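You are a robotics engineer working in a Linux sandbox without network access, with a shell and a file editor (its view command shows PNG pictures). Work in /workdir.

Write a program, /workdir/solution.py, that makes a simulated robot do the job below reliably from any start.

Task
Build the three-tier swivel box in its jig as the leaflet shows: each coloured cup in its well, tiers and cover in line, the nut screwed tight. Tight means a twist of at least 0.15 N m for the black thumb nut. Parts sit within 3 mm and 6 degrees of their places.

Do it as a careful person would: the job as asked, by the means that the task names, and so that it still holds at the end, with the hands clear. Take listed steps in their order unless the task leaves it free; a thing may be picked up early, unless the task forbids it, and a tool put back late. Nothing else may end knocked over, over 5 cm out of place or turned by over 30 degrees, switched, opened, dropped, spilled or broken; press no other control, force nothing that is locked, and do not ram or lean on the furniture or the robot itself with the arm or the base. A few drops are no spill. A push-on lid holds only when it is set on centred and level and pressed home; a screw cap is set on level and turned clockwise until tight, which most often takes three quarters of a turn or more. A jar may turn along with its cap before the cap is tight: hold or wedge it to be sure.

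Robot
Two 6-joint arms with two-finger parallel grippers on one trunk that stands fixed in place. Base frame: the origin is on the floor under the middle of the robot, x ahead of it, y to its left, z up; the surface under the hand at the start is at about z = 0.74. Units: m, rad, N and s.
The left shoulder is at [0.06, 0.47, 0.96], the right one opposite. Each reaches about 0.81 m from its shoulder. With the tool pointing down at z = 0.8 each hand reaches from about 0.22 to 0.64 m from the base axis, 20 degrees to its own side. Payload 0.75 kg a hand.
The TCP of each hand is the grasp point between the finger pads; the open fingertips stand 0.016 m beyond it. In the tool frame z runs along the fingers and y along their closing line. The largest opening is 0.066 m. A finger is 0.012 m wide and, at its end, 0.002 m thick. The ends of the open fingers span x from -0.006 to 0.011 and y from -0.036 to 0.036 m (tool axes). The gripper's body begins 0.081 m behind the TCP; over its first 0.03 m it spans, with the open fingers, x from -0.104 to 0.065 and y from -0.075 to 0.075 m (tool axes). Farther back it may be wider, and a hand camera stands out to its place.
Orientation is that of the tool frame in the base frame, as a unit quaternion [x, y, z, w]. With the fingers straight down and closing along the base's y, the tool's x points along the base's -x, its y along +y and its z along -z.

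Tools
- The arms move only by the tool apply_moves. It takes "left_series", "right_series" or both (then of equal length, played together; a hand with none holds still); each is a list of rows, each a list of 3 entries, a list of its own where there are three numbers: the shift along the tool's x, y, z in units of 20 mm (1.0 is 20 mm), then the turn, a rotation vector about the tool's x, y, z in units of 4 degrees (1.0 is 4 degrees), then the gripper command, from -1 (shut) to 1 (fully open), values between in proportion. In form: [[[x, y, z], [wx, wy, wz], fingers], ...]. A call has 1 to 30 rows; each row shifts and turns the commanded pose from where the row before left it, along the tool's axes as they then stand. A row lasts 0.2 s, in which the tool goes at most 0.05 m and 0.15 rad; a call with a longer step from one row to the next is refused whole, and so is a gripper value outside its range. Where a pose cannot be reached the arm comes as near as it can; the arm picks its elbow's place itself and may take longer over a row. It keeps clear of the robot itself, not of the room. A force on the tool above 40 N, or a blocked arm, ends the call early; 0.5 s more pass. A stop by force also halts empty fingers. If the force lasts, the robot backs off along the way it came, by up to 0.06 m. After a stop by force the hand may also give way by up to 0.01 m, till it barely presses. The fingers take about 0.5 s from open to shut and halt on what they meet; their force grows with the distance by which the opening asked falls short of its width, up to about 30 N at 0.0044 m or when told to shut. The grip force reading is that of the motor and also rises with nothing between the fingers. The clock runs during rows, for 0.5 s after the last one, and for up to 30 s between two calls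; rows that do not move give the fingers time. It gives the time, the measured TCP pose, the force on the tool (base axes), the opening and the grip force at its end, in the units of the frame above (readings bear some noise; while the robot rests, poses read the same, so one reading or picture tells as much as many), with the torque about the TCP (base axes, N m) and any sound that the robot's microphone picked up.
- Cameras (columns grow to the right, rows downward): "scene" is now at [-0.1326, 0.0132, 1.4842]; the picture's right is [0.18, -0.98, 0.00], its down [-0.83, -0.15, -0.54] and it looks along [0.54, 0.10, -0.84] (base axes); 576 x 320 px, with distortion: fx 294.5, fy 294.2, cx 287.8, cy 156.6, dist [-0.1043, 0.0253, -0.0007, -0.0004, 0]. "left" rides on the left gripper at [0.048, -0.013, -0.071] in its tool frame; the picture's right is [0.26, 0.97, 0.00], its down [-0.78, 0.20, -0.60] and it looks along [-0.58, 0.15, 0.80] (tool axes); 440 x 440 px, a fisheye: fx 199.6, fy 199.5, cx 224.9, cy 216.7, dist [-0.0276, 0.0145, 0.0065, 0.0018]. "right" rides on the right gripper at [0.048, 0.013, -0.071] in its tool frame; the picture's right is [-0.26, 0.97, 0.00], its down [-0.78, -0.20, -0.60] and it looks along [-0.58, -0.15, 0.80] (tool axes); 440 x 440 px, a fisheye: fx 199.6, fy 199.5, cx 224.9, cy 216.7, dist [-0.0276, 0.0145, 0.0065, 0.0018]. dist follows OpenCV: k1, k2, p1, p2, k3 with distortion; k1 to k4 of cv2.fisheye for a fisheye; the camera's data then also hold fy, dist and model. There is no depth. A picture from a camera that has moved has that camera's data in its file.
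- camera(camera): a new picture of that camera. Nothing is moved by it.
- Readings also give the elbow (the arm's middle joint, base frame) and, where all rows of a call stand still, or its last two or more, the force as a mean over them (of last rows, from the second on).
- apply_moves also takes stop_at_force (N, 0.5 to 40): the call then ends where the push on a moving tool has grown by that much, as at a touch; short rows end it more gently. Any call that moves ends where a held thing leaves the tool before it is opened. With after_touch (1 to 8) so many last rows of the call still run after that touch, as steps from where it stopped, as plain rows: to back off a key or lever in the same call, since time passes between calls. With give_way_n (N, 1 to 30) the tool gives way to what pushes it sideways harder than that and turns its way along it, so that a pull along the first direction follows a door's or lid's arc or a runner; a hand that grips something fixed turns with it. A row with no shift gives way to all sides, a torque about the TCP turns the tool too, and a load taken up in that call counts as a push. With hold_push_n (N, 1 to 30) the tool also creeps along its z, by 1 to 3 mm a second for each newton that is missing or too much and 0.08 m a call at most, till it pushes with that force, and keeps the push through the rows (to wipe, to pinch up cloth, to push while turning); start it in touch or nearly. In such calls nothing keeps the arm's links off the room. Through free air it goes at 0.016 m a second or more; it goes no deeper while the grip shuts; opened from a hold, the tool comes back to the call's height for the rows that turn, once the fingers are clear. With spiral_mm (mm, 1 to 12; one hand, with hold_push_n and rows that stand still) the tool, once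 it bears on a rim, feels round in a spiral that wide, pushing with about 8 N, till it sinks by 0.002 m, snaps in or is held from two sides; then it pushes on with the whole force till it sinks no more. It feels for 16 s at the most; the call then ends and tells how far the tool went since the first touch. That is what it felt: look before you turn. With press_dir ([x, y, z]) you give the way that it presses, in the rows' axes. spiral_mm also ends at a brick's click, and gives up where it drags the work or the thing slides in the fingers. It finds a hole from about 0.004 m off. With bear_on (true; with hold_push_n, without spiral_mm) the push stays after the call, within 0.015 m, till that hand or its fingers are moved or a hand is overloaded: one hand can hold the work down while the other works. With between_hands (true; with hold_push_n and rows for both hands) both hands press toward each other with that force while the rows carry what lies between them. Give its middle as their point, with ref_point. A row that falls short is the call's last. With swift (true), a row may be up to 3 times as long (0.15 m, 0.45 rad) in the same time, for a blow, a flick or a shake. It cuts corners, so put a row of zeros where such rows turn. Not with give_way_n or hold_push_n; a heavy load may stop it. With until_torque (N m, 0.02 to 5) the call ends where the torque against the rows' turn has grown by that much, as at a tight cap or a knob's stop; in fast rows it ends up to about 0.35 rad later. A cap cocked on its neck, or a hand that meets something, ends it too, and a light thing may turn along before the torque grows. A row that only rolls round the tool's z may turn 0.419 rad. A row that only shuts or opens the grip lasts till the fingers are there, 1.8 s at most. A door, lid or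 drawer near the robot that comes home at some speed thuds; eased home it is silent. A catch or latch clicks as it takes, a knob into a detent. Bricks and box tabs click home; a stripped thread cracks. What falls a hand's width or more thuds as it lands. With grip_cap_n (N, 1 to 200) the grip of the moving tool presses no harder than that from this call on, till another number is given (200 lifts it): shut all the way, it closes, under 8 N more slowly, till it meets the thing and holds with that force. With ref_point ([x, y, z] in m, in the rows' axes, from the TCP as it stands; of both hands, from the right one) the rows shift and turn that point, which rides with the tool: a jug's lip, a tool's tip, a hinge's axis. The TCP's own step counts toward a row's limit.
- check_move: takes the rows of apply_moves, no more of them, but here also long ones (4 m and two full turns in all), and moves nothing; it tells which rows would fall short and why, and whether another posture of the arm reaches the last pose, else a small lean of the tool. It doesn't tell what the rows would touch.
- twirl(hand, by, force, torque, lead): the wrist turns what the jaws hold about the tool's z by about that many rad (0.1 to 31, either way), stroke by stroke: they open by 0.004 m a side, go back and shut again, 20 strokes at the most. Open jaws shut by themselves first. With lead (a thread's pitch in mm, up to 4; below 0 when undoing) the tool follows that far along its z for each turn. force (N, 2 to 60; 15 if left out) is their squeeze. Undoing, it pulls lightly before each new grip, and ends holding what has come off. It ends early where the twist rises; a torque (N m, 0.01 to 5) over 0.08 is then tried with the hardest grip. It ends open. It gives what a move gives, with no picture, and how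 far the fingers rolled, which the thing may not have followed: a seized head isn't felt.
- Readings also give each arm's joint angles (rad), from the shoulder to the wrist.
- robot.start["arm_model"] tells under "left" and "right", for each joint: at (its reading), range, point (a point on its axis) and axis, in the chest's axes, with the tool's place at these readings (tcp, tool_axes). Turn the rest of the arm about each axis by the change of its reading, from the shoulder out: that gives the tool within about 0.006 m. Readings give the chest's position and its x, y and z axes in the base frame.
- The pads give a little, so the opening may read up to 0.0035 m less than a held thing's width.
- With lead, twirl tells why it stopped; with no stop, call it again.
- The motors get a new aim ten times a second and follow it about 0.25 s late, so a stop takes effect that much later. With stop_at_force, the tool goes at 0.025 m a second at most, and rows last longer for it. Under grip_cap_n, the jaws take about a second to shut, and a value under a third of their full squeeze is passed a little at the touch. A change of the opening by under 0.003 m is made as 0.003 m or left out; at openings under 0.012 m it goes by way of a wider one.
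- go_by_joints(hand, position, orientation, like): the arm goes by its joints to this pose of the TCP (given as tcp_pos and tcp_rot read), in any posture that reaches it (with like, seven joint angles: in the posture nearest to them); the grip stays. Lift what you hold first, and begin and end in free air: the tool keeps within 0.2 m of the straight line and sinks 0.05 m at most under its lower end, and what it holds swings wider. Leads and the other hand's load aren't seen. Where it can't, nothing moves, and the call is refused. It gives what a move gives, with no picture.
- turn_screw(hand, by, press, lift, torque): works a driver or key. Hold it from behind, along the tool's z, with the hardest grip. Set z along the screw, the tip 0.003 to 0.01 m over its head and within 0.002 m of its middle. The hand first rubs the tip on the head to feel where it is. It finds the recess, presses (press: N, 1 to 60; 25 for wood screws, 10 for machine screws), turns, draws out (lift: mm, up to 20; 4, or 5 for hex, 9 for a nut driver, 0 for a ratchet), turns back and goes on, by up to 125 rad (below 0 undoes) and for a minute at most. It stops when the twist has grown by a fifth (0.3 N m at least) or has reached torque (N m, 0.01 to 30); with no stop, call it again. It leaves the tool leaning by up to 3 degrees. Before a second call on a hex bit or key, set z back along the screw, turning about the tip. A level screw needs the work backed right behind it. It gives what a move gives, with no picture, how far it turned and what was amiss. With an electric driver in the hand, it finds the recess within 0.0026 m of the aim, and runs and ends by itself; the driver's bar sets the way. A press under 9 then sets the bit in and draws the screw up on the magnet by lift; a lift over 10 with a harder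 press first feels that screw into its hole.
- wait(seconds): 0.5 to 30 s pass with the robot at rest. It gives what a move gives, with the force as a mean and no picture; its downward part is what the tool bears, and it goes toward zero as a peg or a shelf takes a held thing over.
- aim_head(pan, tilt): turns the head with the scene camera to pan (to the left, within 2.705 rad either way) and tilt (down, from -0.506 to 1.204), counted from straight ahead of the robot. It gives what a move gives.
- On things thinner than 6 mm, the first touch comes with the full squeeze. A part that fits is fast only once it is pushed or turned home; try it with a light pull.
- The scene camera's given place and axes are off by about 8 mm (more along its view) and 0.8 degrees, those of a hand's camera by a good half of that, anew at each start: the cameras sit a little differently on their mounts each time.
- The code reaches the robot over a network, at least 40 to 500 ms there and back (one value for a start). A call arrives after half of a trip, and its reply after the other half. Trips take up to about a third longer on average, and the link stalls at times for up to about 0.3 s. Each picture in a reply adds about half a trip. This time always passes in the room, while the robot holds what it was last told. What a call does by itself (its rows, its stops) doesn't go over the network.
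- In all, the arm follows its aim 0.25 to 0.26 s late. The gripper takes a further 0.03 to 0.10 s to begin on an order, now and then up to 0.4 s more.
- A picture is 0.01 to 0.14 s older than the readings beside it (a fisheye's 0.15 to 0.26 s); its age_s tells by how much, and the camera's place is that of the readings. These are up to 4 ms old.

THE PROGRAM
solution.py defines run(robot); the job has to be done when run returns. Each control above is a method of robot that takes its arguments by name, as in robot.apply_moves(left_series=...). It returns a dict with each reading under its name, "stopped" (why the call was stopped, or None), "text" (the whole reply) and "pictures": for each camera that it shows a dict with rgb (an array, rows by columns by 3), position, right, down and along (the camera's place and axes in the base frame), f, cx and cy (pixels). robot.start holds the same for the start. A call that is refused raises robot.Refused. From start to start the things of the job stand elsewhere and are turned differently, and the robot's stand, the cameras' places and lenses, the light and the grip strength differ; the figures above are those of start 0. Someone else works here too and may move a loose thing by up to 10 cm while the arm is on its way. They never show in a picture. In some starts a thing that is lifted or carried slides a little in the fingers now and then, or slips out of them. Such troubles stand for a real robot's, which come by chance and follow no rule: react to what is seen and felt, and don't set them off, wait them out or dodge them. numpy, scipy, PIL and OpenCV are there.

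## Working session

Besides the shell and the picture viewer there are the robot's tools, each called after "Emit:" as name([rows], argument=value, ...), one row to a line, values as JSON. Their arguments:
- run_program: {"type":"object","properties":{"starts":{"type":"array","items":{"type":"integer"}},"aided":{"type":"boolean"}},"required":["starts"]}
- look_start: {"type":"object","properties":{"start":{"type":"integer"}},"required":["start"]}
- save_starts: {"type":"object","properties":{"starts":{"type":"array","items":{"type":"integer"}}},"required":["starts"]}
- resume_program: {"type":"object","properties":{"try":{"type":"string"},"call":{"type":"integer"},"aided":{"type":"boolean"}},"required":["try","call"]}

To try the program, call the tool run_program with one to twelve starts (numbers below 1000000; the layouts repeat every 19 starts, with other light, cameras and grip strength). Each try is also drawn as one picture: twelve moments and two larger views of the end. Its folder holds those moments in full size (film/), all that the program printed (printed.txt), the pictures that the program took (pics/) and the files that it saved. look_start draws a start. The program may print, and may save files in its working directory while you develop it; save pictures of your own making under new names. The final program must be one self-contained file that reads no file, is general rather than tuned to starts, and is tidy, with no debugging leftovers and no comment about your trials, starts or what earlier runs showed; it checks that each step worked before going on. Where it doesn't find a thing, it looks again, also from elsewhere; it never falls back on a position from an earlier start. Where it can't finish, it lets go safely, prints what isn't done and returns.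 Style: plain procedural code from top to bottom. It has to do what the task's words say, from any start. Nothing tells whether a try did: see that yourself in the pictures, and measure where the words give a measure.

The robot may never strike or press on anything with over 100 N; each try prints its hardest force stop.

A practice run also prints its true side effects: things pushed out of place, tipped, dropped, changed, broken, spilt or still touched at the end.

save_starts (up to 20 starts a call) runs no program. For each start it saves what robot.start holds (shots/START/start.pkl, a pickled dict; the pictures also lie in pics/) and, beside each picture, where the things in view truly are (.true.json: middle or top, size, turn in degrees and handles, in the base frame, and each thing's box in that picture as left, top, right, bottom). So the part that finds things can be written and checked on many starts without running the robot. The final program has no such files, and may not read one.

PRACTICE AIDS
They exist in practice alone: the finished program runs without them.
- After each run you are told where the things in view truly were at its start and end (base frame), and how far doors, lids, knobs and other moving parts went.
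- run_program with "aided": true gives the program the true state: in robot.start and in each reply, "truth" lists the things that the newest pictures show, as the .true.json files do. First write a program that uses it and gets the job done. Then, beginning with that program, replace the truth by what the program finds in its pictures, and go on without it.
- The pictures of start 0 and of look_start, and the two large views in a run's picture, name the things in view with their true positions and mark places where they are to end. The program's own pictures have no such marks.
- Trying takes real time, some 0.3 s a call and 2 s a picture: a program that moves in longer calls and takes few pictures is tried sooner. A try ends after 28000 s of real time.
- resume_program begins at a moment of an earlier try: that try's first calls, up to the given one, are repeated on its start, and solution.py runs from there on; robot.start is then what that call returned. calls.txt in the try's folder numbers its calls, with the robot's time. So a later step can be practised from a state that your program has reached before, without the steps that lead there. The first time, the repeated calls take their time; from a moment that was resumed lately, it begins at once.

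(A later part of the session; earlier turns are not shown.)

```bash
cd /workdir; cat src/p9b_box.py src/p9c_nut.py
```

```text
# ---------------------------------------------------------------- stacking the box

SLABS = ("pale tier", "dark tier", "cover")
WELL_DEPTH = 19.0
CUP_LEAD = 5.0
NUT_LEAD = 3.2
PROBES = [(0, 0), (0, 0), (1.5, 0), (-1.5, 0), (0, 1.5), (0, -1.5), (0, 0), (3, 0), (-3, 0),
          (1.5, 2), (-1.5, -2), (1.5, -2), (-1.5, 2), (0, 0)]


def hole_of(kind):
    return np.eye(4) if SHAPES[kind]["round"] else shift(POST_X * MM)


def on_post(job, kind, height, yaw=0.0):
    """The pose of a part that is threaded on the post with its foot so many millimetres above the table."""
    return job["jig"] @ shift(POST_X * MM, 0, height * MM) @ turn(2, yaw) @ inv(hole_of(kind))


def swivelling(kind, height, degrees):
    """The doubt about a part that is on the post."""
    return spread((0.8, 0.8, height), (0.3, 0.3, 0.01 if SHAPES[kind]["round"] else degrees), hole_of(kind))


def in_well(job, x, level):
    """Where a cup is let go: with its foot just inside a well of the topmost tier."""
    tier = job["parts"][SLABS[level - 1]]["pose"] if level else job["jig"]
    return upright(*at(tier, (x * MM, 0, 0))[:2], TABLE + (LEVELS[level] - CUP_LEAD) * MM, 0)


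def look_at_box(job, arm):
    """A picture in which the held part is measured and the arm is calibrated afresh."""
    picture = take_picture(arm)
    if arm["held"]:
        sight_held(arm, picture)
    sight_jig(job, arm, picture)
    return picture


def cocked(seat, heading):
    """The pose of a cup that is caught askew in its well, with its rim highest towards a heading."""
    middle = shift(z=8.6 * MM)
    return shift(z=4.9 * MM) @ seat @ middle @ turn(2, heading) @ turn(1, -35 * DEG) @ inv(middle)


def sight_in_well(job, arm, name, seat):
    """The pose of a cup in its well, be it level or cocked; None if it isn't seen there."""
    picture = look_at_box(job, arm)
    camera = inv(picture["pose"])
    blocks = picture["blocks"] + [(camera @ job["jig"], planes) for planes in JIG["solids"][2:]]
    doubt = doubt_at(picture, seat) + spread((1.2, 1.2, 0.7), (1, 1, 0.01))
    fits = [search(picture, CUP_MOUTH, camera @ seat, doubt, blocks)]
    blocks.append((camera @ seat, solid(corners((-40, 40, -40, 40, 0, WELL_DEPTH)))))
    shape, doubt = dict(SHAPES["cup"], edges=CUP_MOUTH["edges"]), spread(1, (6, 6, 0.01), shift(z=8.6 * MM))
    fits += [search(picture, shape, camera @ cocked(seat, heading), doubt, blocks, 300, 1)
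             for heading in np.arange(0, 360, 30) * DEG]
    fit = max(filter(None, fits), key=evidence, default=None)
    fit and say("%s%.2f%s" % ("home" if fit is fits[0] else "COCKED", fit["score"], f1(gap(seat, picture["pose"] @ fit["pose"])[:3])))  # dbg
    if fit and fit["score"] > 0.45 and name_of(picture, "cup", picture["pose"] @ fit["pose"], None) == name:
        return picture["pose"] @ fit["pose"]
    return None


def press_level(arm, seat, pose):
    """Press the high side of a cocked cup down with the shut fingertips."""
    start, high = tool(arm), -pose[:2, 2] / np.hypot(*pose[:2, 2])
    tip = min(FINGERTIP @ start[:3, :3].T, key=lambda corner: corner[2])
    touch = frame(seat[:3, 3] + np.r_[10.5 * high, CUP_PROFILE[-1][1] - 2] * MM - tip, start[:3, :3])
    set_fingers(arm, 0)
    move(arm, shift(z=0.02) @ touch, 0.008, rest=2)
    settle(arm, shift(z=0.018) @ touch, MM, tries=3)
    move(arm, touch, 0.003, rest=2, free=False)
    note("down", miss=miss(arm, touch))  # dbg
    move(arm, shift(z=0.02) @ touch, 0.008)
    move(arm, start, 0.01, rest=1)
    set_fingers(arm, open_for("cup"))


def lower_cup(job, arm, goal, x, level):
    """Bring the held cup's foot as far into its well as the fingertips allow; gives its seat there."""
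    cup = arm["held"]
    move(arm, shift(z=0.015) @ goal @ inv(cup["in hand"]), 0.004, rest=2)
    picture = look_at_box(job, arm)
    if level:
        sight_part(job, arm, picture, job["parts"][SLABS[level - 1]], swivelling("tier", 0.2, 2))
    mouth = frame(in_well(job, x, level)[:3, 3], goal[:3, :3]) @ shift(z=CUP_LEAD * MM)
    lead = np.clip(at(inv(cup["in hand"]), FINGERTIP)[:, 2].min() - 1.5 * MM, 3 * MM, 7 * MM)
    goal = shift(z=-lead) @ mouth @ inv(cup["in hand"])
    settle(arm, shift(z=0.011) @ goal, 0.9 * MM, cup["in hand"])
    note("lined", miss=miss(arm, goal, cup["in hand"]))  # dbg
    for push in (1, 4):
        if miss(arm, goal, cup["in hand"])[2] > 2 * MM:
            move(arm, shift(z=-push * MM) @ goal, 0.004, rest=2, free=False)
            note("down", miss=miss(arm, goal, cup["in hand"]))  # dbg
    return shift(z=-WELL_DEPTH * MM) @ mouth


def put_in_well(job, arm, name, leg, x, level):
    """Lower the held cup into its well, let go, and see that it sits level there."""
    cup = arm["held"]
    if not bring_over(job, arm, leg, 0.024):
        return False
    seat = lower_cup(job, arm, leg["to"], x, level)
    if holds(arm, "cup"):
        release(arm, SHAPES["cup"]["width"] + 8 * MM)
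    else:
        lose(arm, cup)
    cup["pose"] = seat
    return settle_cup(job, arm, name)


def settle_cup(job, arm, name):
    """See that a cup is in its well, and press it level if it is cocked."""
    cup = job["parts"][name]
    for _ in range(4):
        pose = sight_in_well(job, arm, name, cup["pose"])
        if pose is None:
            move(arm, shift(z=0.015) @ tool(arm), 0.01, rest=2)
        elif lean_of(pose) > 12 * DEG:
            press_level(arm, cup["pose"], pose)
        else:
            return True
    if pose is None:
        return lose(arm, cup)
    raise RuntimeError(f"the {name} stays cocked in its well")


def sunk(job, arm):
    """How many millimetres the held part's hole is down the post: the less of what joints and picture tell."""
    part, picture = arm["held"], take_picture(arm)
    sight_held(arm, picture)
    hole = inv(picture["pose"]) @ picture["tool"] @ part["in hand"] @ hole_of(part["kind"])
    fit = fit_jig(job, arm, picture, spread(1, 0.3))
    jigs = [inv(picture["pose"]) @ job["jig"]] + ([fit["pose"]] if fit else [])
    say("dip%.1f/%s" % (POST_TOP - (inv(jigs[0]) @ hole)[2, 3] / MM, fit and f1((inv(fit["pose"]) @ hole)[:3, 3] - np.array([POST_X, 0, POST_TOP]) * MM)))  # dbg
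    return min(POST_TOP - (inv(jig) @ hole)[2, 3] / MM for jig in jigs)


def find_post(job, arm, entry):
    """Dip the held part onto the post's tip until its hole takes it. The post is loose, so a miss is lifted off."""
    part, hole = arm["held"], hole_of(arm["held"]["kind"])
    for along, across in PROBES:
        aim = frame(turn(2, yaw_of(tool(arm)))[:3, :2] @ (along * MM, across * MM)) @ entry
        move(arm, shift(z=0.007) @ aim @ inv(part["in hand"]), 0.004, rest=2)
        look_at_box(job, arm)
        settle(arm, shift(z=0.005) @ aim @ inv(part["in hand"]), 0.5 * MM, part["in hand"] @ hole)
        note("lined", miss=miss(arm, aim @ inv(part["in hand"]), part["in hand"] @ hole))  # dbg
        for push, promising in ((7.5, 0.7), (11, 3), (14, np.inf)):
            move(arm, shift(z=-push * MM) @ aim @ inv(part["in hand"]), 0.003, rest=2, free=False)
            if not holds(arm, part["kind"]):
                return lose(arm, part)
            depth = sunk(job, arm)
            if depth > (NUT_LEAD - 0.8 if part["kind"] == "nut" else 5):
                return True
            if depth < promising:
                break
        move(arm, shift(z=0.018) @ entry @ inv(part["in hand"]), 0.008, rest=2)
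        look_at_box(job, arm)
    raise RuntimeError("its hole does not take the post")


def slide_down(arm, goal):
    """Lower the held part along the post a little at a time, so that it is never forced where it binds."""
    part, hole, tries = arm["held"], hole_of(arm["held"]["kind"]), 3
    left = lambda: miss(arm, goal @ inv(part["in hand"]), part["in hand"] @ hole)[2]
    while tries and left() > 0.5 * MM and holds(arm, part["kind"]):
        before = left()
        height = max(before - 0.013, -0.003 * (4 - tries))
        move(arm, shift(z=height) @ goal @ inv(part["in hand"]), 0.005, rest=2, free=False)
        note("down", miss=miss(arm, goal @ inv(part["in hand"]), part["in hand"] @ hole))  # dbg
        if left() > before - 0.003:
            tries -= 1
            sight_held(arm, take_picture(arm))


def height_on_post(job, arm, part, heights):
    """Look for a part on the post near each of these heights; gives the height found, or None."""
    kind, picture, fits = part["kind"], look_at_box(job, arm), []
    yaw = yaw_of(inv(job["jig"]) @ part["pose"])
    for height in heights:
        fits.append(fit_part(picture, kind, on_post(job, kind, height, yaw), swivelling(kind, 1.5, 2),
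                             blocks_for(job, arm, picture, part)))
    score, part["pose"] = max(fits, key=lambda fit: fit[0])
    say("seat%.2f%s,%.1f" % (score, f1(gap(on_post(job, kind, heights[0]), part["pose"] @ hole_of(kind) @ turn(2, -yaw_of(inv(job["jig"]) @ part["pose"])) @ inv(hole_of(kind)))[:3]), yaw_of(inv(job["jig"]) @ part["pose"]) / DEG))  # dbg
    return (part["pose"][2, 3] - TABLE) / MM if score > 0.5 else None


def put_on_post(job, arm, leg):
    """Thread the held part on the post, take it down, let go, and see that it is down."""
    part, goal = arm["held"], leg["to"]
    kind, seat = part["kind"], (goal[2, 3] - TABLE) / MM
    entry = shift(z=(POST_TOP - seat) * MM) @ goal
    if not bring_over(job, arm, leg, (POST_TOP - seat + 24) * MM) or not find_post(job, arm, entry):
        return False
    snapshot("entered", job)  # dbg
    for _ in range(4):
        if kind != "nut":
            slide_down(arm, goal)
        release(arm, open_for(kind))
        height = height_on_post(job, arm, part, (seat, (part["pose"][2, 3] - TABLE) / MM))
        if height is None:
            return lose(arm, part)
        if height < seat + 2:
            part["pose"][2, 3] = goal[2, 3]
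            return True
        if not take_hold(job, arm, part, leg["grasp"], leg["opening"]):
            return False
    raise RuntimeError("it sticks on the post")


def square_up(job):
    """Swivel each tier and the cover against the jig's stop with the shut fingertips."""
    maps, points, options = height_maps(job), hand_cloud(0), []
    for hand, arm in job["arms"].items():
        for heading, tilt in ((heading, tilt) for heading in (75, 90, 105) for tilt in (34, 42, 50)):
            touches = [job["jig"] @ shift(-55 * MM, -21 * MM, height * MM) @ pointing(heading * DEG, tilt * DEG)
                       @ shift(2 * MM, 0, -16 * MM) for height in (LEVELS[:3] + LEVELS[1:4]) / 2]
            starts = [frame(-0.028 * job["jig"][:3, 1]) @ touch for touch in touches]
            cost = max(pose_cost(arm, maps, start, points, 0.03) for start in starts)
            options.append((cost if min(joint_room(arm, touch) for touch in touches) > 0.05 else np.inf,
                            (hand, starts, touches)))
    cost, (hand, starts, touches) = cheapest(options)
    if not np.isfinite(cost):
        raise RuntimeError("the side of the box is out of reach")
    arm = use(job, hand)
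    set_fingers(arm, 0)
    travel(job, arm, starts[0])
    for start, touch in zip(starts, touches):
        move(arm, start, 0.01, rest=1)
        move(arm, touch, 0.004, rest=2, free=False)
        note("down", miss=miss(arm, touch))  # dbg
        move(arm, start, 0.008, rest=1)
    move(arm, shift(z=0.05) @ starts[-1], 0.015)


def out_of_line(job):
    """The names of the slabs that a look from the side doesn't show in line with the jig."""
    hands = sorted(job["arms"], key=lambda hand: job["arms"][hand]["parked"])
    for hand, tilt in ((hand, tilt) for hand in hands for tilt in (25, 10)):
        target = at(job["jig"], (0, 0, 0.05))
        bearing = np.arctan2(*(target - shoulder(hand))[1::-1])
        picture = look_at(job, hand, target, 0.19, yaw_of(job["jig"]) + np.pi / 2 - bearing, tilt * DEG)
        if picture and sight_jig(job, job["arms"][hand], picture):
            break
    else:
        return list(SLABS)
    askew, camera = [], inv(picture["pose"])
    for level, name in enumerate(SLABS):
        part = job["parts"][name]
        blocks = picture["blocks"] + [(camera @ on_post(job, job["parts"][other]["kind"], LEVELS[above]),
                                       SHAPES[job["parts"][other]["kind"]]["solids"][0])
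                                      for above, other in enumerate(SLABS) if above > level]
        score, pose = fit_part(picture, part["kind"], on_post(job, part["kind"], LEVELS[level]),
                               swivelling(part["kind"], 0.3, 2), blocks)
        off = gap(on_post(job, part["kind"], LEVELS[level]), pose)
        say("line%.2f%s,%.1f" % (score, f1(off[:3]), off[5] / DEG))  # dbg
        if score < 0.45 or np.hypot(*off[:2]) > 2.3 * MM or abs(off[5]) > 2.5 * DEG:
            askew.append(name)
    return askew


# ---------------------------------------------------------------- screwing the nut

PITCH = 1.0
FREE_TURNS = (POST_TOP - NUT_LEAD - LEVELS[4]) / PITCH


def nut_pose(job, heading):
    """Where the turns made so far have brought the nut, with its x towards a heading."""
    height = max(POST_TOP - NUT_LEAD - PITCH * job["turns"], LEVELS[4])
    return frame(on_post(job, "nut", height)[:3, 3]) @ turn(2, heading)


def best_stroke(job):
    """The hand, the grasp and the headings, clockwise, that turn the nut in few strokes with a well bent elbow."""
    maps, points, options = height_maps(job, job["parts"]["nut"]), hand_cloud(open_for("nut")), []
    for hand, arm in job["arms"].items():
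        headings = np.arctan2(*(nut_pose(job, 0)[:3, 3] - shoulder(hand))[1::-1]) + np.arange(120, -121, -5) * DEG
        for tilt in range(0, 50, 6):
            grasp = grasp_pose("nut", tilt)
            poses = [nut_pose(job, heading) @ grasp for heading in headings]
            costs = np.array([pose_cost(arm, maps, pose, points, 0.03) for pose in poses])
            elbows = np.array([joints_for(arm, pose)[2] for pose in poses])
            for least, penalty in ((0.78, 0), (0.68, 1), (0.55, 3)):
                good = (costs < 4.5) & (elbows > least)
                for span in np.split(np.arange(len(good)), np.flatnonzero(np.diff(good)) + 1):
                    if len(span) > 5 and good[span[0]]:
                        options.append((60 / len(span) + (tilt / 30) ** 2 + 0.3 * costs[span].mean() + penalty,
                                        (hand, grasp, headings[span[0]], headings[span[-1]])))
    if not options:
        raise RuntimeError("the nut is out of reach for turning")
    return cheapest(options)[1]


def stroke(job, arm, grasp, start, end, until):
    """Turn the gripped nut from one heading towards another. Gives the heading reached and the twists felt."""
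    heading, twists = start, []
    while heading > end and job["turns"] < until and holds(arm, "nut"):
        step = min(heading - end, (60 if job["turns"] < FREE_TURNS - 1.2 else 20) * DEG)
        poses = []
        for _ in range(int(np.ceil(step / 0.12))):
            heading -= step / np.ceil(step / 0.12) + 1e-9
            job["turns"] += step / np.ceil(step / 0.12) / (2 * np.pi)
            poses.append(nut_pose(job, heading) @ grasp)
        if follow(arm, poses, rest=3, free=False):
            break
        job["twists"].append(arm["twist"])
        say("%.2f" % job["twists"][-1])  # dbg
        if is_tight(job):
            break
    return heading


def is_tight(job):
    """The fingers ride over the knurls of a tight nut, so the twist is felt in peaks; 0.05 N m of it is friction."""
    peaks = sum(twist > 0.2 for twist in job["twists"])
    return peaks >= (4 if job["turns"] < FREE_TURNS + 1 else 2)


def grip_nut(job, arm, grasp, heading):
    """Shut the fingers on the nut, but only once they truly stand round it."""
    goal = nut_pose(job, heading) @ grasp
    for _ in range(3):
        look_at_box(job, arm)
        settle(arm, goal, 0.8 * MM, inv(grasp), 3)
        off = miss(arm, goal, inv(grasp))
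        note("grasp", miss=off)  # dbg
        if np.hypot(*off[:2]) < 2.5 * MM and abs(off[2]) < 5 * MM:
            set_fingers(arm, 0)
            return holds(arm, "nut")
        move(arm, shift(z=0.012) @ goal, 0.005, rest=1)
        move(arm, goal, 0.004, rest=2)
    return False


def screw(job, until):
    """Turn the nut clockwise, stroke by stroke, until it has made so many turns in all or is tight."""
    hand, grasp, start, end = best_stroke(job)
    say("\nscrew %s t%.0f %.0f" % (hand[0], np.arccos(-grasp[2, 2]) / DEG, (start - end) / DEG))  # dbg
    arm, nut, misses = use(job, hand), job["parts"]["nut"], 0
    set_fingers(arm, open_for("nut"))
    travel(job, arm, shift(z=0.02) @ nut_pose(job, start) @ grasp)
    look_at_box(job, arm)
    move(arm, nut_pose(job, start) @ grasp, 0.005, rest=2)
    while not is_tight(job) and job["turns"] < until and misses < 4:
        say("| %.1f" % job["turns"])  # dbg
        gripped = grip_nut(job, arm, grasp, start)
        misses += not gripped
        heading = stroke(job, arm, grasp, start, end, until) if gripped else start
        set_fingers(arm, open_for("nut"))
        if gripped and not is_tight(job) and job["turns"] < until:
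            follow(arm, [nut_pose(job, back) @ grasp for back in np.arange(start, heading, -0.12)[::-1]], rest=2)
    move(arm, shift(z=0.04) @ tool(arm), 0.012, rest=2)
    nut["pose"] = nut_pose(job, 0)
    return height_on_post(job, arm, nut, [(nut["pose"][2, 3] - TABLE) / MM])
```

```bash
cd /workdir; cat src/p9d_task.py src/p8_look.py; cat harness.py mk.sh x1.py resume.py
```

```text
# ---------------------------------------------------------------- the job

STEPS = [("red cup", FAR_WELL_X, 0), ("yellow cup", NEAR_WELL_X, 0), ("pale tier", 0, 0),
         ("green cup", FAR_WELL_X, 1), ("orange cup", NEAR_WELL_X, 1), ("dark tier", 0, 1),
         ("blue cup", FAR_WELL_X, 2), ("purple cup", NEAR_WELL_X, 2), ("cover", 0, 2),
         ("collar", POST_X, 3), ("nut", POST_X, 4)]


def find(job, name):
    """The part, looked for first if it isn't known where it is."""
    part = job["parts"][name]
    if part["pose"] is None:
        if not look_for(job, name, part["near"]):
            raise RuntimeError(f"the {name} is nowhere to be seen")
        job["ground"] = ground_heights(job)
    return part


def set_aside(job, name):
    """Move a loose part to a free spot; False if there is no way to."""
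    for _ in range(3):
        part = find(job, name)
        leg = plan_aside(job, part)
        if leg is None:
            break
        note("leg", name=name, leg=leg)  # dbg
        arm = use(job, leg["hand"])
        if pick(job, arm, part, leg) and put_down(job, arm, leg["to"]):
            return True
    return False


def make_room(job, name, moved):
    """Set aside the nearest loose neighbour of a part that hasn't been moved for it yet, or else drag the part out."""
    distances = {other: cdist(*[at(job["parts"][which]["pose"], part_cloud(job["parts"][which]["kind"]))
                                for which in (name, other)]).min()
                 for other, part in job["parts"].items() if part["pose"] is not None and not part["placed"]}
    for other in sorted(distances, key=distances.get):
        if other != name and other not in moved and distances[other] < 0.1:
            moved.add(other)
            if set_aside(job, other):
                return
    if not drag_out(job, find(job, name)):
        raise RuntimeError(f"the {name} is out of reach")


def fetch_out(job, name, level):
    """Get a part away from the jig if the box would wall it in at this level."""
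    for _ in range(3):
        if not hemmed_in(job, job["parts"][name], level) or set_aside(job, name) or not drag_out(job, find(job, name)):
            return
        find(job, name)


def goal_of(job, kind, x, level):
    """Where a part is let go, and how far above that the hand has to start."""
    if kind == "cup":
        return in_well(job, x, level), 0.022
    height = POST_TOP - NUT_LEAD if kind == "nut" else LEVELS[level]
    return on_post(job, kind, height, 1.5 * DEG), (POST_TOP - height + 20) * MM


def install(job, name, x, level):
    """Fetch one part and put it in its place, starting over whenever it gets lost."""
    moved = set()
    for _ in range(12):
        part = find(job, name)
        leg = plan(job, part, *goal_of(job, part["kind"], x, level))
        if leg is None:
            snapshot("noplan", job)  # dbg
            make_room(job, name, moved)
            continue
        note("leg", name=name, leg=leg)  # dbg
        snapshot("leg", job)  # dbg
        arm = use(job, leg["hand"])
        if not pick(job, arm, part, leg):
            continue
        if not leg["final"]:
            put_down(job, arm, leg["to"])
        elif part["kind"] == "cup":
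            part["placed"] = put_in_well(job, arm, name, leg, x, level)
        else:
            part["placed"] = put_on_post(job, arm, leg)
        if part["placed"]:
            return
    raise RuntimeError(f"the {name} was lost too often")


def build(job):
    """Put all parts in, in their order; what the growing box would wall in is fetched out beforehand."""
    for index, (name, x, level) in enumerate(STEPS):
        for later, _, _ in STEPS[index + 1:] if name in SLABS else []:
            fetch_out(job, later, level + 1)
        install(job, name, x, level)


def fasten(job):
    """Run the nut nearly down, bring the tiers in line while they still swivel, and tighten it."""
    snapshot("fasten", job)  # dbg
    screw(job, FREE_TURNS - 1)
    for _ in range(3):
        square_up(job)
        if not out_of_line(job):
            break
    snapshot("tighten", job)  # dbg
    job["twists"] = []
    height = screw(job, FREE_TURNS + 3)
    if not is_tight(job) or height is None or height > LEVELS[4] + 2:
        raise RuntimeError("the nut is not felt and seen to be tight")
    askew = out_of_line(job)
    if askew:
        raise RuntimeError("not seen in line: " + ", ".join(askew))


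def run(robot):
    job = {"robot": robot, "arms": {hand: new_arm(robot, hand) for hand in SIDE}, "jig": shift(2, 0, TABLE),
           "table": np.zeros(MAP_SIZE, bool), "ground": np.full(MAP_SIZE, TABLE, np.float32), "parts": {},
           "turns": 0.0, "twists": []}
    for name, _, _ in STEPS:
        job["parts"][name] = {"kind": name.split()[-1], "pose": None, "placed": False, "put back": 0, "blocked": 0,
                              "near": np.array([0.45, 0, TABLE])}
    try:
        for hand, arm in job["arms"].items():
            fit_mount(arm, robot.start["pictures"][hand])
            park(job, arm)
        if not survey(job):
            raise RuntimeError("the jig is nowhere to be seen")
        snapshot("surveyed", job)  # dbg
        say("missing %s" % [name for name, part in job["parts"].items() if part["pose"] is None])  # dbg
        build(job)
        fasten(job)
        print("The box is built and the nut is tight.")
    except (RuntimeError, robot.Refused) as trouble:
        snapshot("trouble", job)  # dbg
        left = [name for name, part in job["parts"].items() if not part["placed"]]
        print("Not done:", ", ".join(left + ["tightening the nut"]), "-", trouble)
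    for arm in job["arms"].values():
        if arm["held"]:
            put_down(job, arm, arm["held"]["pose"])
        if not arm["parked"]:
            park(job, arm)
# ---------------------------------------------------------------- looking

def blocks_for(job, arm, picture, without=None):
    """What may hide things in this picture: the hand, the jig and the parts, but for one of them."""
    camera = inv(picture["pose"])
    blocks = picture["blocks"] + [(camera @ job["jig"], planes) for planes in JIG["solids"] if without is not JIG]
    for part in job["parts"].values():
        if part is not without and part["pose"] is not None:
            pose = picture["tool"] @ part["in hand"] if part is arm["held"] else part["pose"]
            blocks.append((camera @ pose, SHAPES[part["kind"]]["hull"]))
    return blocks


def fit_jig(job, arm, picture, doubt, draws=500):
    """The jig's fit to a picture, or None if that doesn't show enough of it."""
    doubt = doubt_at(picture, job["jig"]) + doubt
    fit = search(picture, JIG, inv(picture["pose"]) @ job["jig"], doubt, blocks_for(job, arm, picture, JIG), draws, 4)
    return fit if fit and fit["score"] > 0.6 and len(fit["points"]) > 50 else None


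def sight_jig(job, arm, picture, draws=500):
    """Calibrate the arm further if the picture shows the jig."""
    fit = fit_jig(job, arm, picture, spread(0.4, 0.1), draws)
    if fit:
        calibrate(arm, job["jig"], picture, fit)
    return fit is not None


def sight_held(arm, picture):
    """Measure how the held part sits in the fingers; it may have slid down or swung about the pads."""
    part, seat = arm["held"], inv(picture["pose"]) @ picture["tool"]
    pads, fits = inv(part["as gripped"]) @ frame(PAD), []
    swing = 1.5 if SHAPES[part["kind"]]["round"] else 9
    firm = spread((0.8, 0.4, 0.8), (0.6, 1, 0.6), pads)
    for doubt in (firm, firm + spread((0.8, 0, 0.8), (0, swing, 0), pads) + spread((0, 0, 5), 0)):
        fits.append(search(picture, SHAPES[part["kind"]], seat @ part["as gripped"], doubt, picture["blocks"]))
    if None in fits or max(fit["score"] for fit in fits) < 0.55:
        return False
    change = gap(fits[0]["pose"], fits[1]["pose"])
    rise = (inv(fits[0]["pose"]) @ fits[1]["pose"] @ pads - pads)[2, 3]
    slid = (evidence(fits[1]) > evidence(fits[0]) + 0.06 * fits[0]["size"] and (rise < 0 or swing > 2)
            and (np.linalg.norm(change[:3]) > 1.2 * MM or np.linalg.norm(change[3:]) > DEG))
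    part["in hand"] = inv(seat) @ fits[int(slid)]["pose"]
    slid and say("SLID%s%s" % (f1(gap(part["as gripped"], part["in hand"])[:3]), f1(gap(part["as gripped"], part["in hand"])[3:], 57.3)))  # dbg
    if slid:
        part["as gripped"] = part["in hand"]
    return True


def notice(job, arm, picture):
    """Take note of the bare table and the loose parts in a picture; gives the names of those seen."""
    if "table colour" not in arm:
        arm["table colour"] = table_colour(picture)
    camera = inv(picture["pose"])
    blocks = picture["blocks"] + [(camera @ job["jig"], planes - [0, 0, 0, 2 * MM]) for planes in JIG["solids"]]
    blocks += [(camera @ part["pose"], SHAPES[part["kind"]]["hull"]) for part in job["parts"].values()
               if part["placed"] and part["kind"] != "cup"]
    view, shown = top_view(picture, 0, blocks)
    job["table"] |= shown & (cv2.blur(unlike_table(view, arm["table colour"]), (3, 3)) < 0.1)
    seen = []
    for name, (worth, pose) in spot_parts(picture, arm["table colour"], blocks).items():
        part = job["parts"][name]
        if not part["placed"] and (part["pose"] is None or worth > min(part["worth"], 0.5)):
            part.update(pose=pose, worth=worth)
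            cv2.fillConvexPoly(job["table"].view(np.uint8), footprint(at(pose, SHAPES[part["kind"]]["body"])), 1)
            seen.append(name)
    return seen


def view_pose(arm, target, distance, swivel, tilt):
    """A pose within reach from which the hand camera has the target in sight, or None."""
    bearing = np.arctan2(*(target - shoulder(arm["hand"]))[1::-1])
    for more in np.arange(0, 50, 5) * DEG:
        pose = frame(target) @ turn(2, bearing) @ turn(1, -more) @ pointing(swivel, tilt)
        pose = pose @ turn(1, -8 * DEG) @ shift(z=-distance) @ turn(1, 8 * DEG) @ frame(-arm["mount"][:3, 3])
        if joint_room(arm, pose) > 0.08 and pose[2, 3] > TABLE + 0.135:
            return pose
    return None


def park(job, arm):
    travel(job, arm, parking_pose(arm), 0.04)
    arm["parked"] = True


def use(job, hand):
    """Get the other hand out of the way."""
    for other in job["arms"].values():
        if other["hand"] != hand and not other["parked"]:
            park(job, other)
    return job["arms"][hand]


def look_at(job, hand, target, distance, swivel, tilt):
    """Take a picture of a place from above; None if the hand can't get there."""
    arm = job["arms"][hand]
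    pose = view_pose(arm, np.array(target), distance, swivel, tilt)
    if pose is None or lift_needed(height_maps(job)[0], at(pose, hand_cloud(FULL_OPENING))) > -0.01:
        return None
    use(job, hand)
    if arm["grip"] < 1:
        set_fingers(arm, FULL_OPENING)
    travel(job, arm, pose, 0.035)
    return take_picture(arm)


def calibrate_arm(job, hand):
    """Look at the jig from several sides; gives the pictures, or nothing if the jig isn't borne out."""
    arm, pictures = job["arms"][hand], []
    for distance, swivel, tilt in ((0.28, 0, 0), (0.22, 70, 0), (0.2, 0, 35), (0.22, -70, 0), (0.25, 35, 20),
                                   (0.25, -35, 20), (0.3, 0, 20)):
        picture = look_at(job, hand, at(job["jig"], (0, 0, 0.03)), distance, swivel * DEG * SIDE[hand], tilt * DEG)
        if picture and sight_jig(job, arm, picture, 20000):
            pictures.append(picture)
        if len(pictures) == 4:
            return pictures
    return []


def sweep(job, hand, swivel):
    """Pictures of this hand's half of the table."""
    for x, y in ((-0.13, 0.1), (0.09, 0.1), (0.09, 0.3), (-0.13, 0.3)):
        target = job["jig"][:3, 3] + (x, -y * SIDE[hand], 0)
        bearing = np.arctan2(*(target - shoulder(hand))[1::-1])
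        picture = look_at(job, hand, target, 0.27, swivel * SIDE[hand] - bearing, 15 * DEG * (x > 0))
        if picture:
            sight_jig(job, job["arms"][hand], picture)
            yield picture


def survey(job):
    """Find the jig from the head, calibrate both arms on it and map the table. False if there is no jig."""
    robot = job["robot"]
    for pan, tilt in ((0, 0.9), (0.15, 1.0), (-0.15, 0.8)):
        robot.aim_head(pan=pan, tilt=tilt)
        robot.wait(seconds=0.5)
        scene = dict(robot.camera(camera="scene")["pictures"]["scene"])
        scene["pose"] = given_pose(scene)
        for _, job["jig"] in spot_jigs(scene)[:2]:
            pictures = {}
            for hand, arm in job["arms"].items():
                arm.update(errors=np.zeros(15), sightings=[], doubt=arm["prior"])
            for hand in job["arms"]:
                pictures[hand] = calibrate_arm(job, hand)
                if not pictures[hand]:
                    break
                pictures[hand] += list(sweep(job, hand, 0))
            else:
                for hand, arm in job["arms"].items():
                    for picture in pictures[hand][::-1]:
                        place_picture(arm, picture)
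                        notice(job, arm, picture)
                cv2.fillConvexPoly(job["table"].view(np.uint8), footprint(at(job["jig"], corners(BOARD))), 1)
                job["ground"] = ground_heights(job)
                return True
    return False


def look_for(job, name, near):
    """Search for a part that isn't where it was: round about there first, then the whole table."""
    hands = sorted(job["arms"], key=lambda hand: np.linalg.norm(near - shoulder(hand)))
    for distance, swivel in ((0.24, 0), (0.24, 70), (0.24, -70)):
        picture = look_at(job, hands[0], (near[0], near[1], TABLE), distance, swivel * DEG, 0)
        if picture and name in notice(job, job["arms"][hands[0]], picture):
            return True
    for swivel in (0, 50 * DEG, -40 * DEG):
        for hand in hands:
            if any(name in notice(job, job["arms"][hand], picture) for picture in sweep(job, hand, swivel)):
                return True
    return False




# ---- development harness
import pickle, traceback, time, copy
LOG = []
STATE = {}


def _light(x):
    if isinstance(x, dict):
        return {k: _light(v) for k, v in x.items() if k not in ("rgb", "features", "edge maps", "robot", "blocks", "views", "sightings", "maps", "heights", "text")}
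    if isinstance(x, (list, tuple)):
        return type(x)(_light(v) for v in x)
    return x.copy() if isinstance(x, np.ndarray) else x


class Proxy:
    def __init__(s, robot):
        s._r = robot; s.start = robot.start; s.Refused = robot.Refused; s.n = getattr(s, "n", 0); s.last = robot.start; s.truth = robot.start.get("truth")

    def __getattr__(s, name):
        f = getattr(s._r, name)
        def call(**kw):
            r = f(**kw); s.n += 1
            for p in (r.get("pictures") or {}).values():
                p["call"] = s.n
            if "t" in r: s.last = r
            if r.get("truth"): s.truth = r["truth"]
            LOG.append(dict(kind="call", n=s.n, name=name, args=kw, reply=_light(r), text=r["text"][:r["text"].find("truth")] if "truth" in r["text"] else r["text"]))
            extra = [l for l in r["text"].split("\n") if l.split(":")[0] not in r and "joints allow" not in l and l != "taken" and "mean force" not in l and not l.startswith("truth")]
            if r["stopped"] or extra: print("!!", s.n, str(r["stopped"])[:70], str([l for l in extra if not l.startswith("stopped")])[:90])
            return r
        return call


def note(kind, **kw):
    LOG.append(dict(_light(kw), kind=kind, n=STATE["robot"].n))


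f1 = lambda v, k=1000: str(np.round(np.asarray(v) * k, 1).tolist()).replace(" ", "")


def say(what):
    note("say", what=what)


def snapshot(tag, thing):
    def strip(x):
        if isinstance(x, dict):
            return {k: (None if k == "robot" else strip(v)) for k, v in x.items() if k not in ("rgb", "features", "edge maps")}
        return x
    LOG.append(dict(kind="snap", tag=tag, n=STATE["robot"].n, data=pickle.dumps(strip(thing))))


def things(robot):
    t = robot.truth
    return t["things"] if isinstance(t, dict) else t


def _spy(name):
    inner = globals()[name]
    def spy(picture, shape, guess, *a, **k):
        STATE["depth"] = STATE.get("depth", 0) + 1
        fit = inner(picture, shape, guess, *a, **k)
        STATE["depth"] -= 1
        if STATE["depth"] == 0:
            what = "jig" if shape is JIG else next((n for n, s in SHAPES.items() if s is shape), "other")
            note("fit", call=picture.get("call"), what=what, guess=guess, fit=fit, cam=picture.get("pose"), tool=picture.get("tool"))
        return fit
    globals()[name] = spy


_spy("refine"); _spy("search")
_run = run


def run(robot):
    LOG.append(dict(kind="first", reply=_light(robot.start))); STATE["robot"] = Proxy(robot); STATE["robot"].n = globals().get("RESUME_AT", 0)
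    try:
        _run(STATE["robot"])
    except Exception:
        print(traceback.format_exc()[-900:])
    finally:
        print("calls", STATE["robot"].n, "t", STATE["robot"].last["t"], "cpu", round(time.process_time()))
        pickle.dump(LOG, open("log.pkl", "wb"))
#!/bin/bash
cd /workdir; cat src/p[1-9]*.py > core.py; cat core.py $@ harness.py > solution.py; python -c "import ast;ast.parse(open('solution.py').read())"


def run(robot):
    job = restore(robot)
    for p in job["parts"].values(): p["blocked"] = 0
    fetch_out(job, "collar", 1)
    print(job["parts"]["collar"]["pose"][:3, 3], [t["centre"] for t in things(robot) if "collar" in t["name"]])
import sys,zlib,base64
from dv import *
run,tag=sys.argv[1:3]; k=int(sys.argv[3]) if len(sys.argv)>3 else -1
e=[e for e in log(run) if e['kind']=='snap' and e['tag']==tag][k]
open('state.py','w').write(f'''

RESUME_AT = {e['n']}
def restore(robot):
    import zlib, base64, pickle
    job = pickle.loads(zlib.decompress(base64.b64decode({base64.b64encode(zlib.compress(e['data']))!r})))
    job["robot"] = robot
    for arm in job["arms"].values():
        arm["robot"] = robot
        if arm["held"]:
            name = min((n for n, p in job["parts"].items() if p["kind"] == arm["held"]["kind"] and "in hand" in p), key=lambda n: np.abs(job["parts"][n]["in hand"] - arm["held"]["in hand"]).sum())
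            arm["held"] = job["parts"][name]
    return job
''')
print('resume at',e['n'])
```

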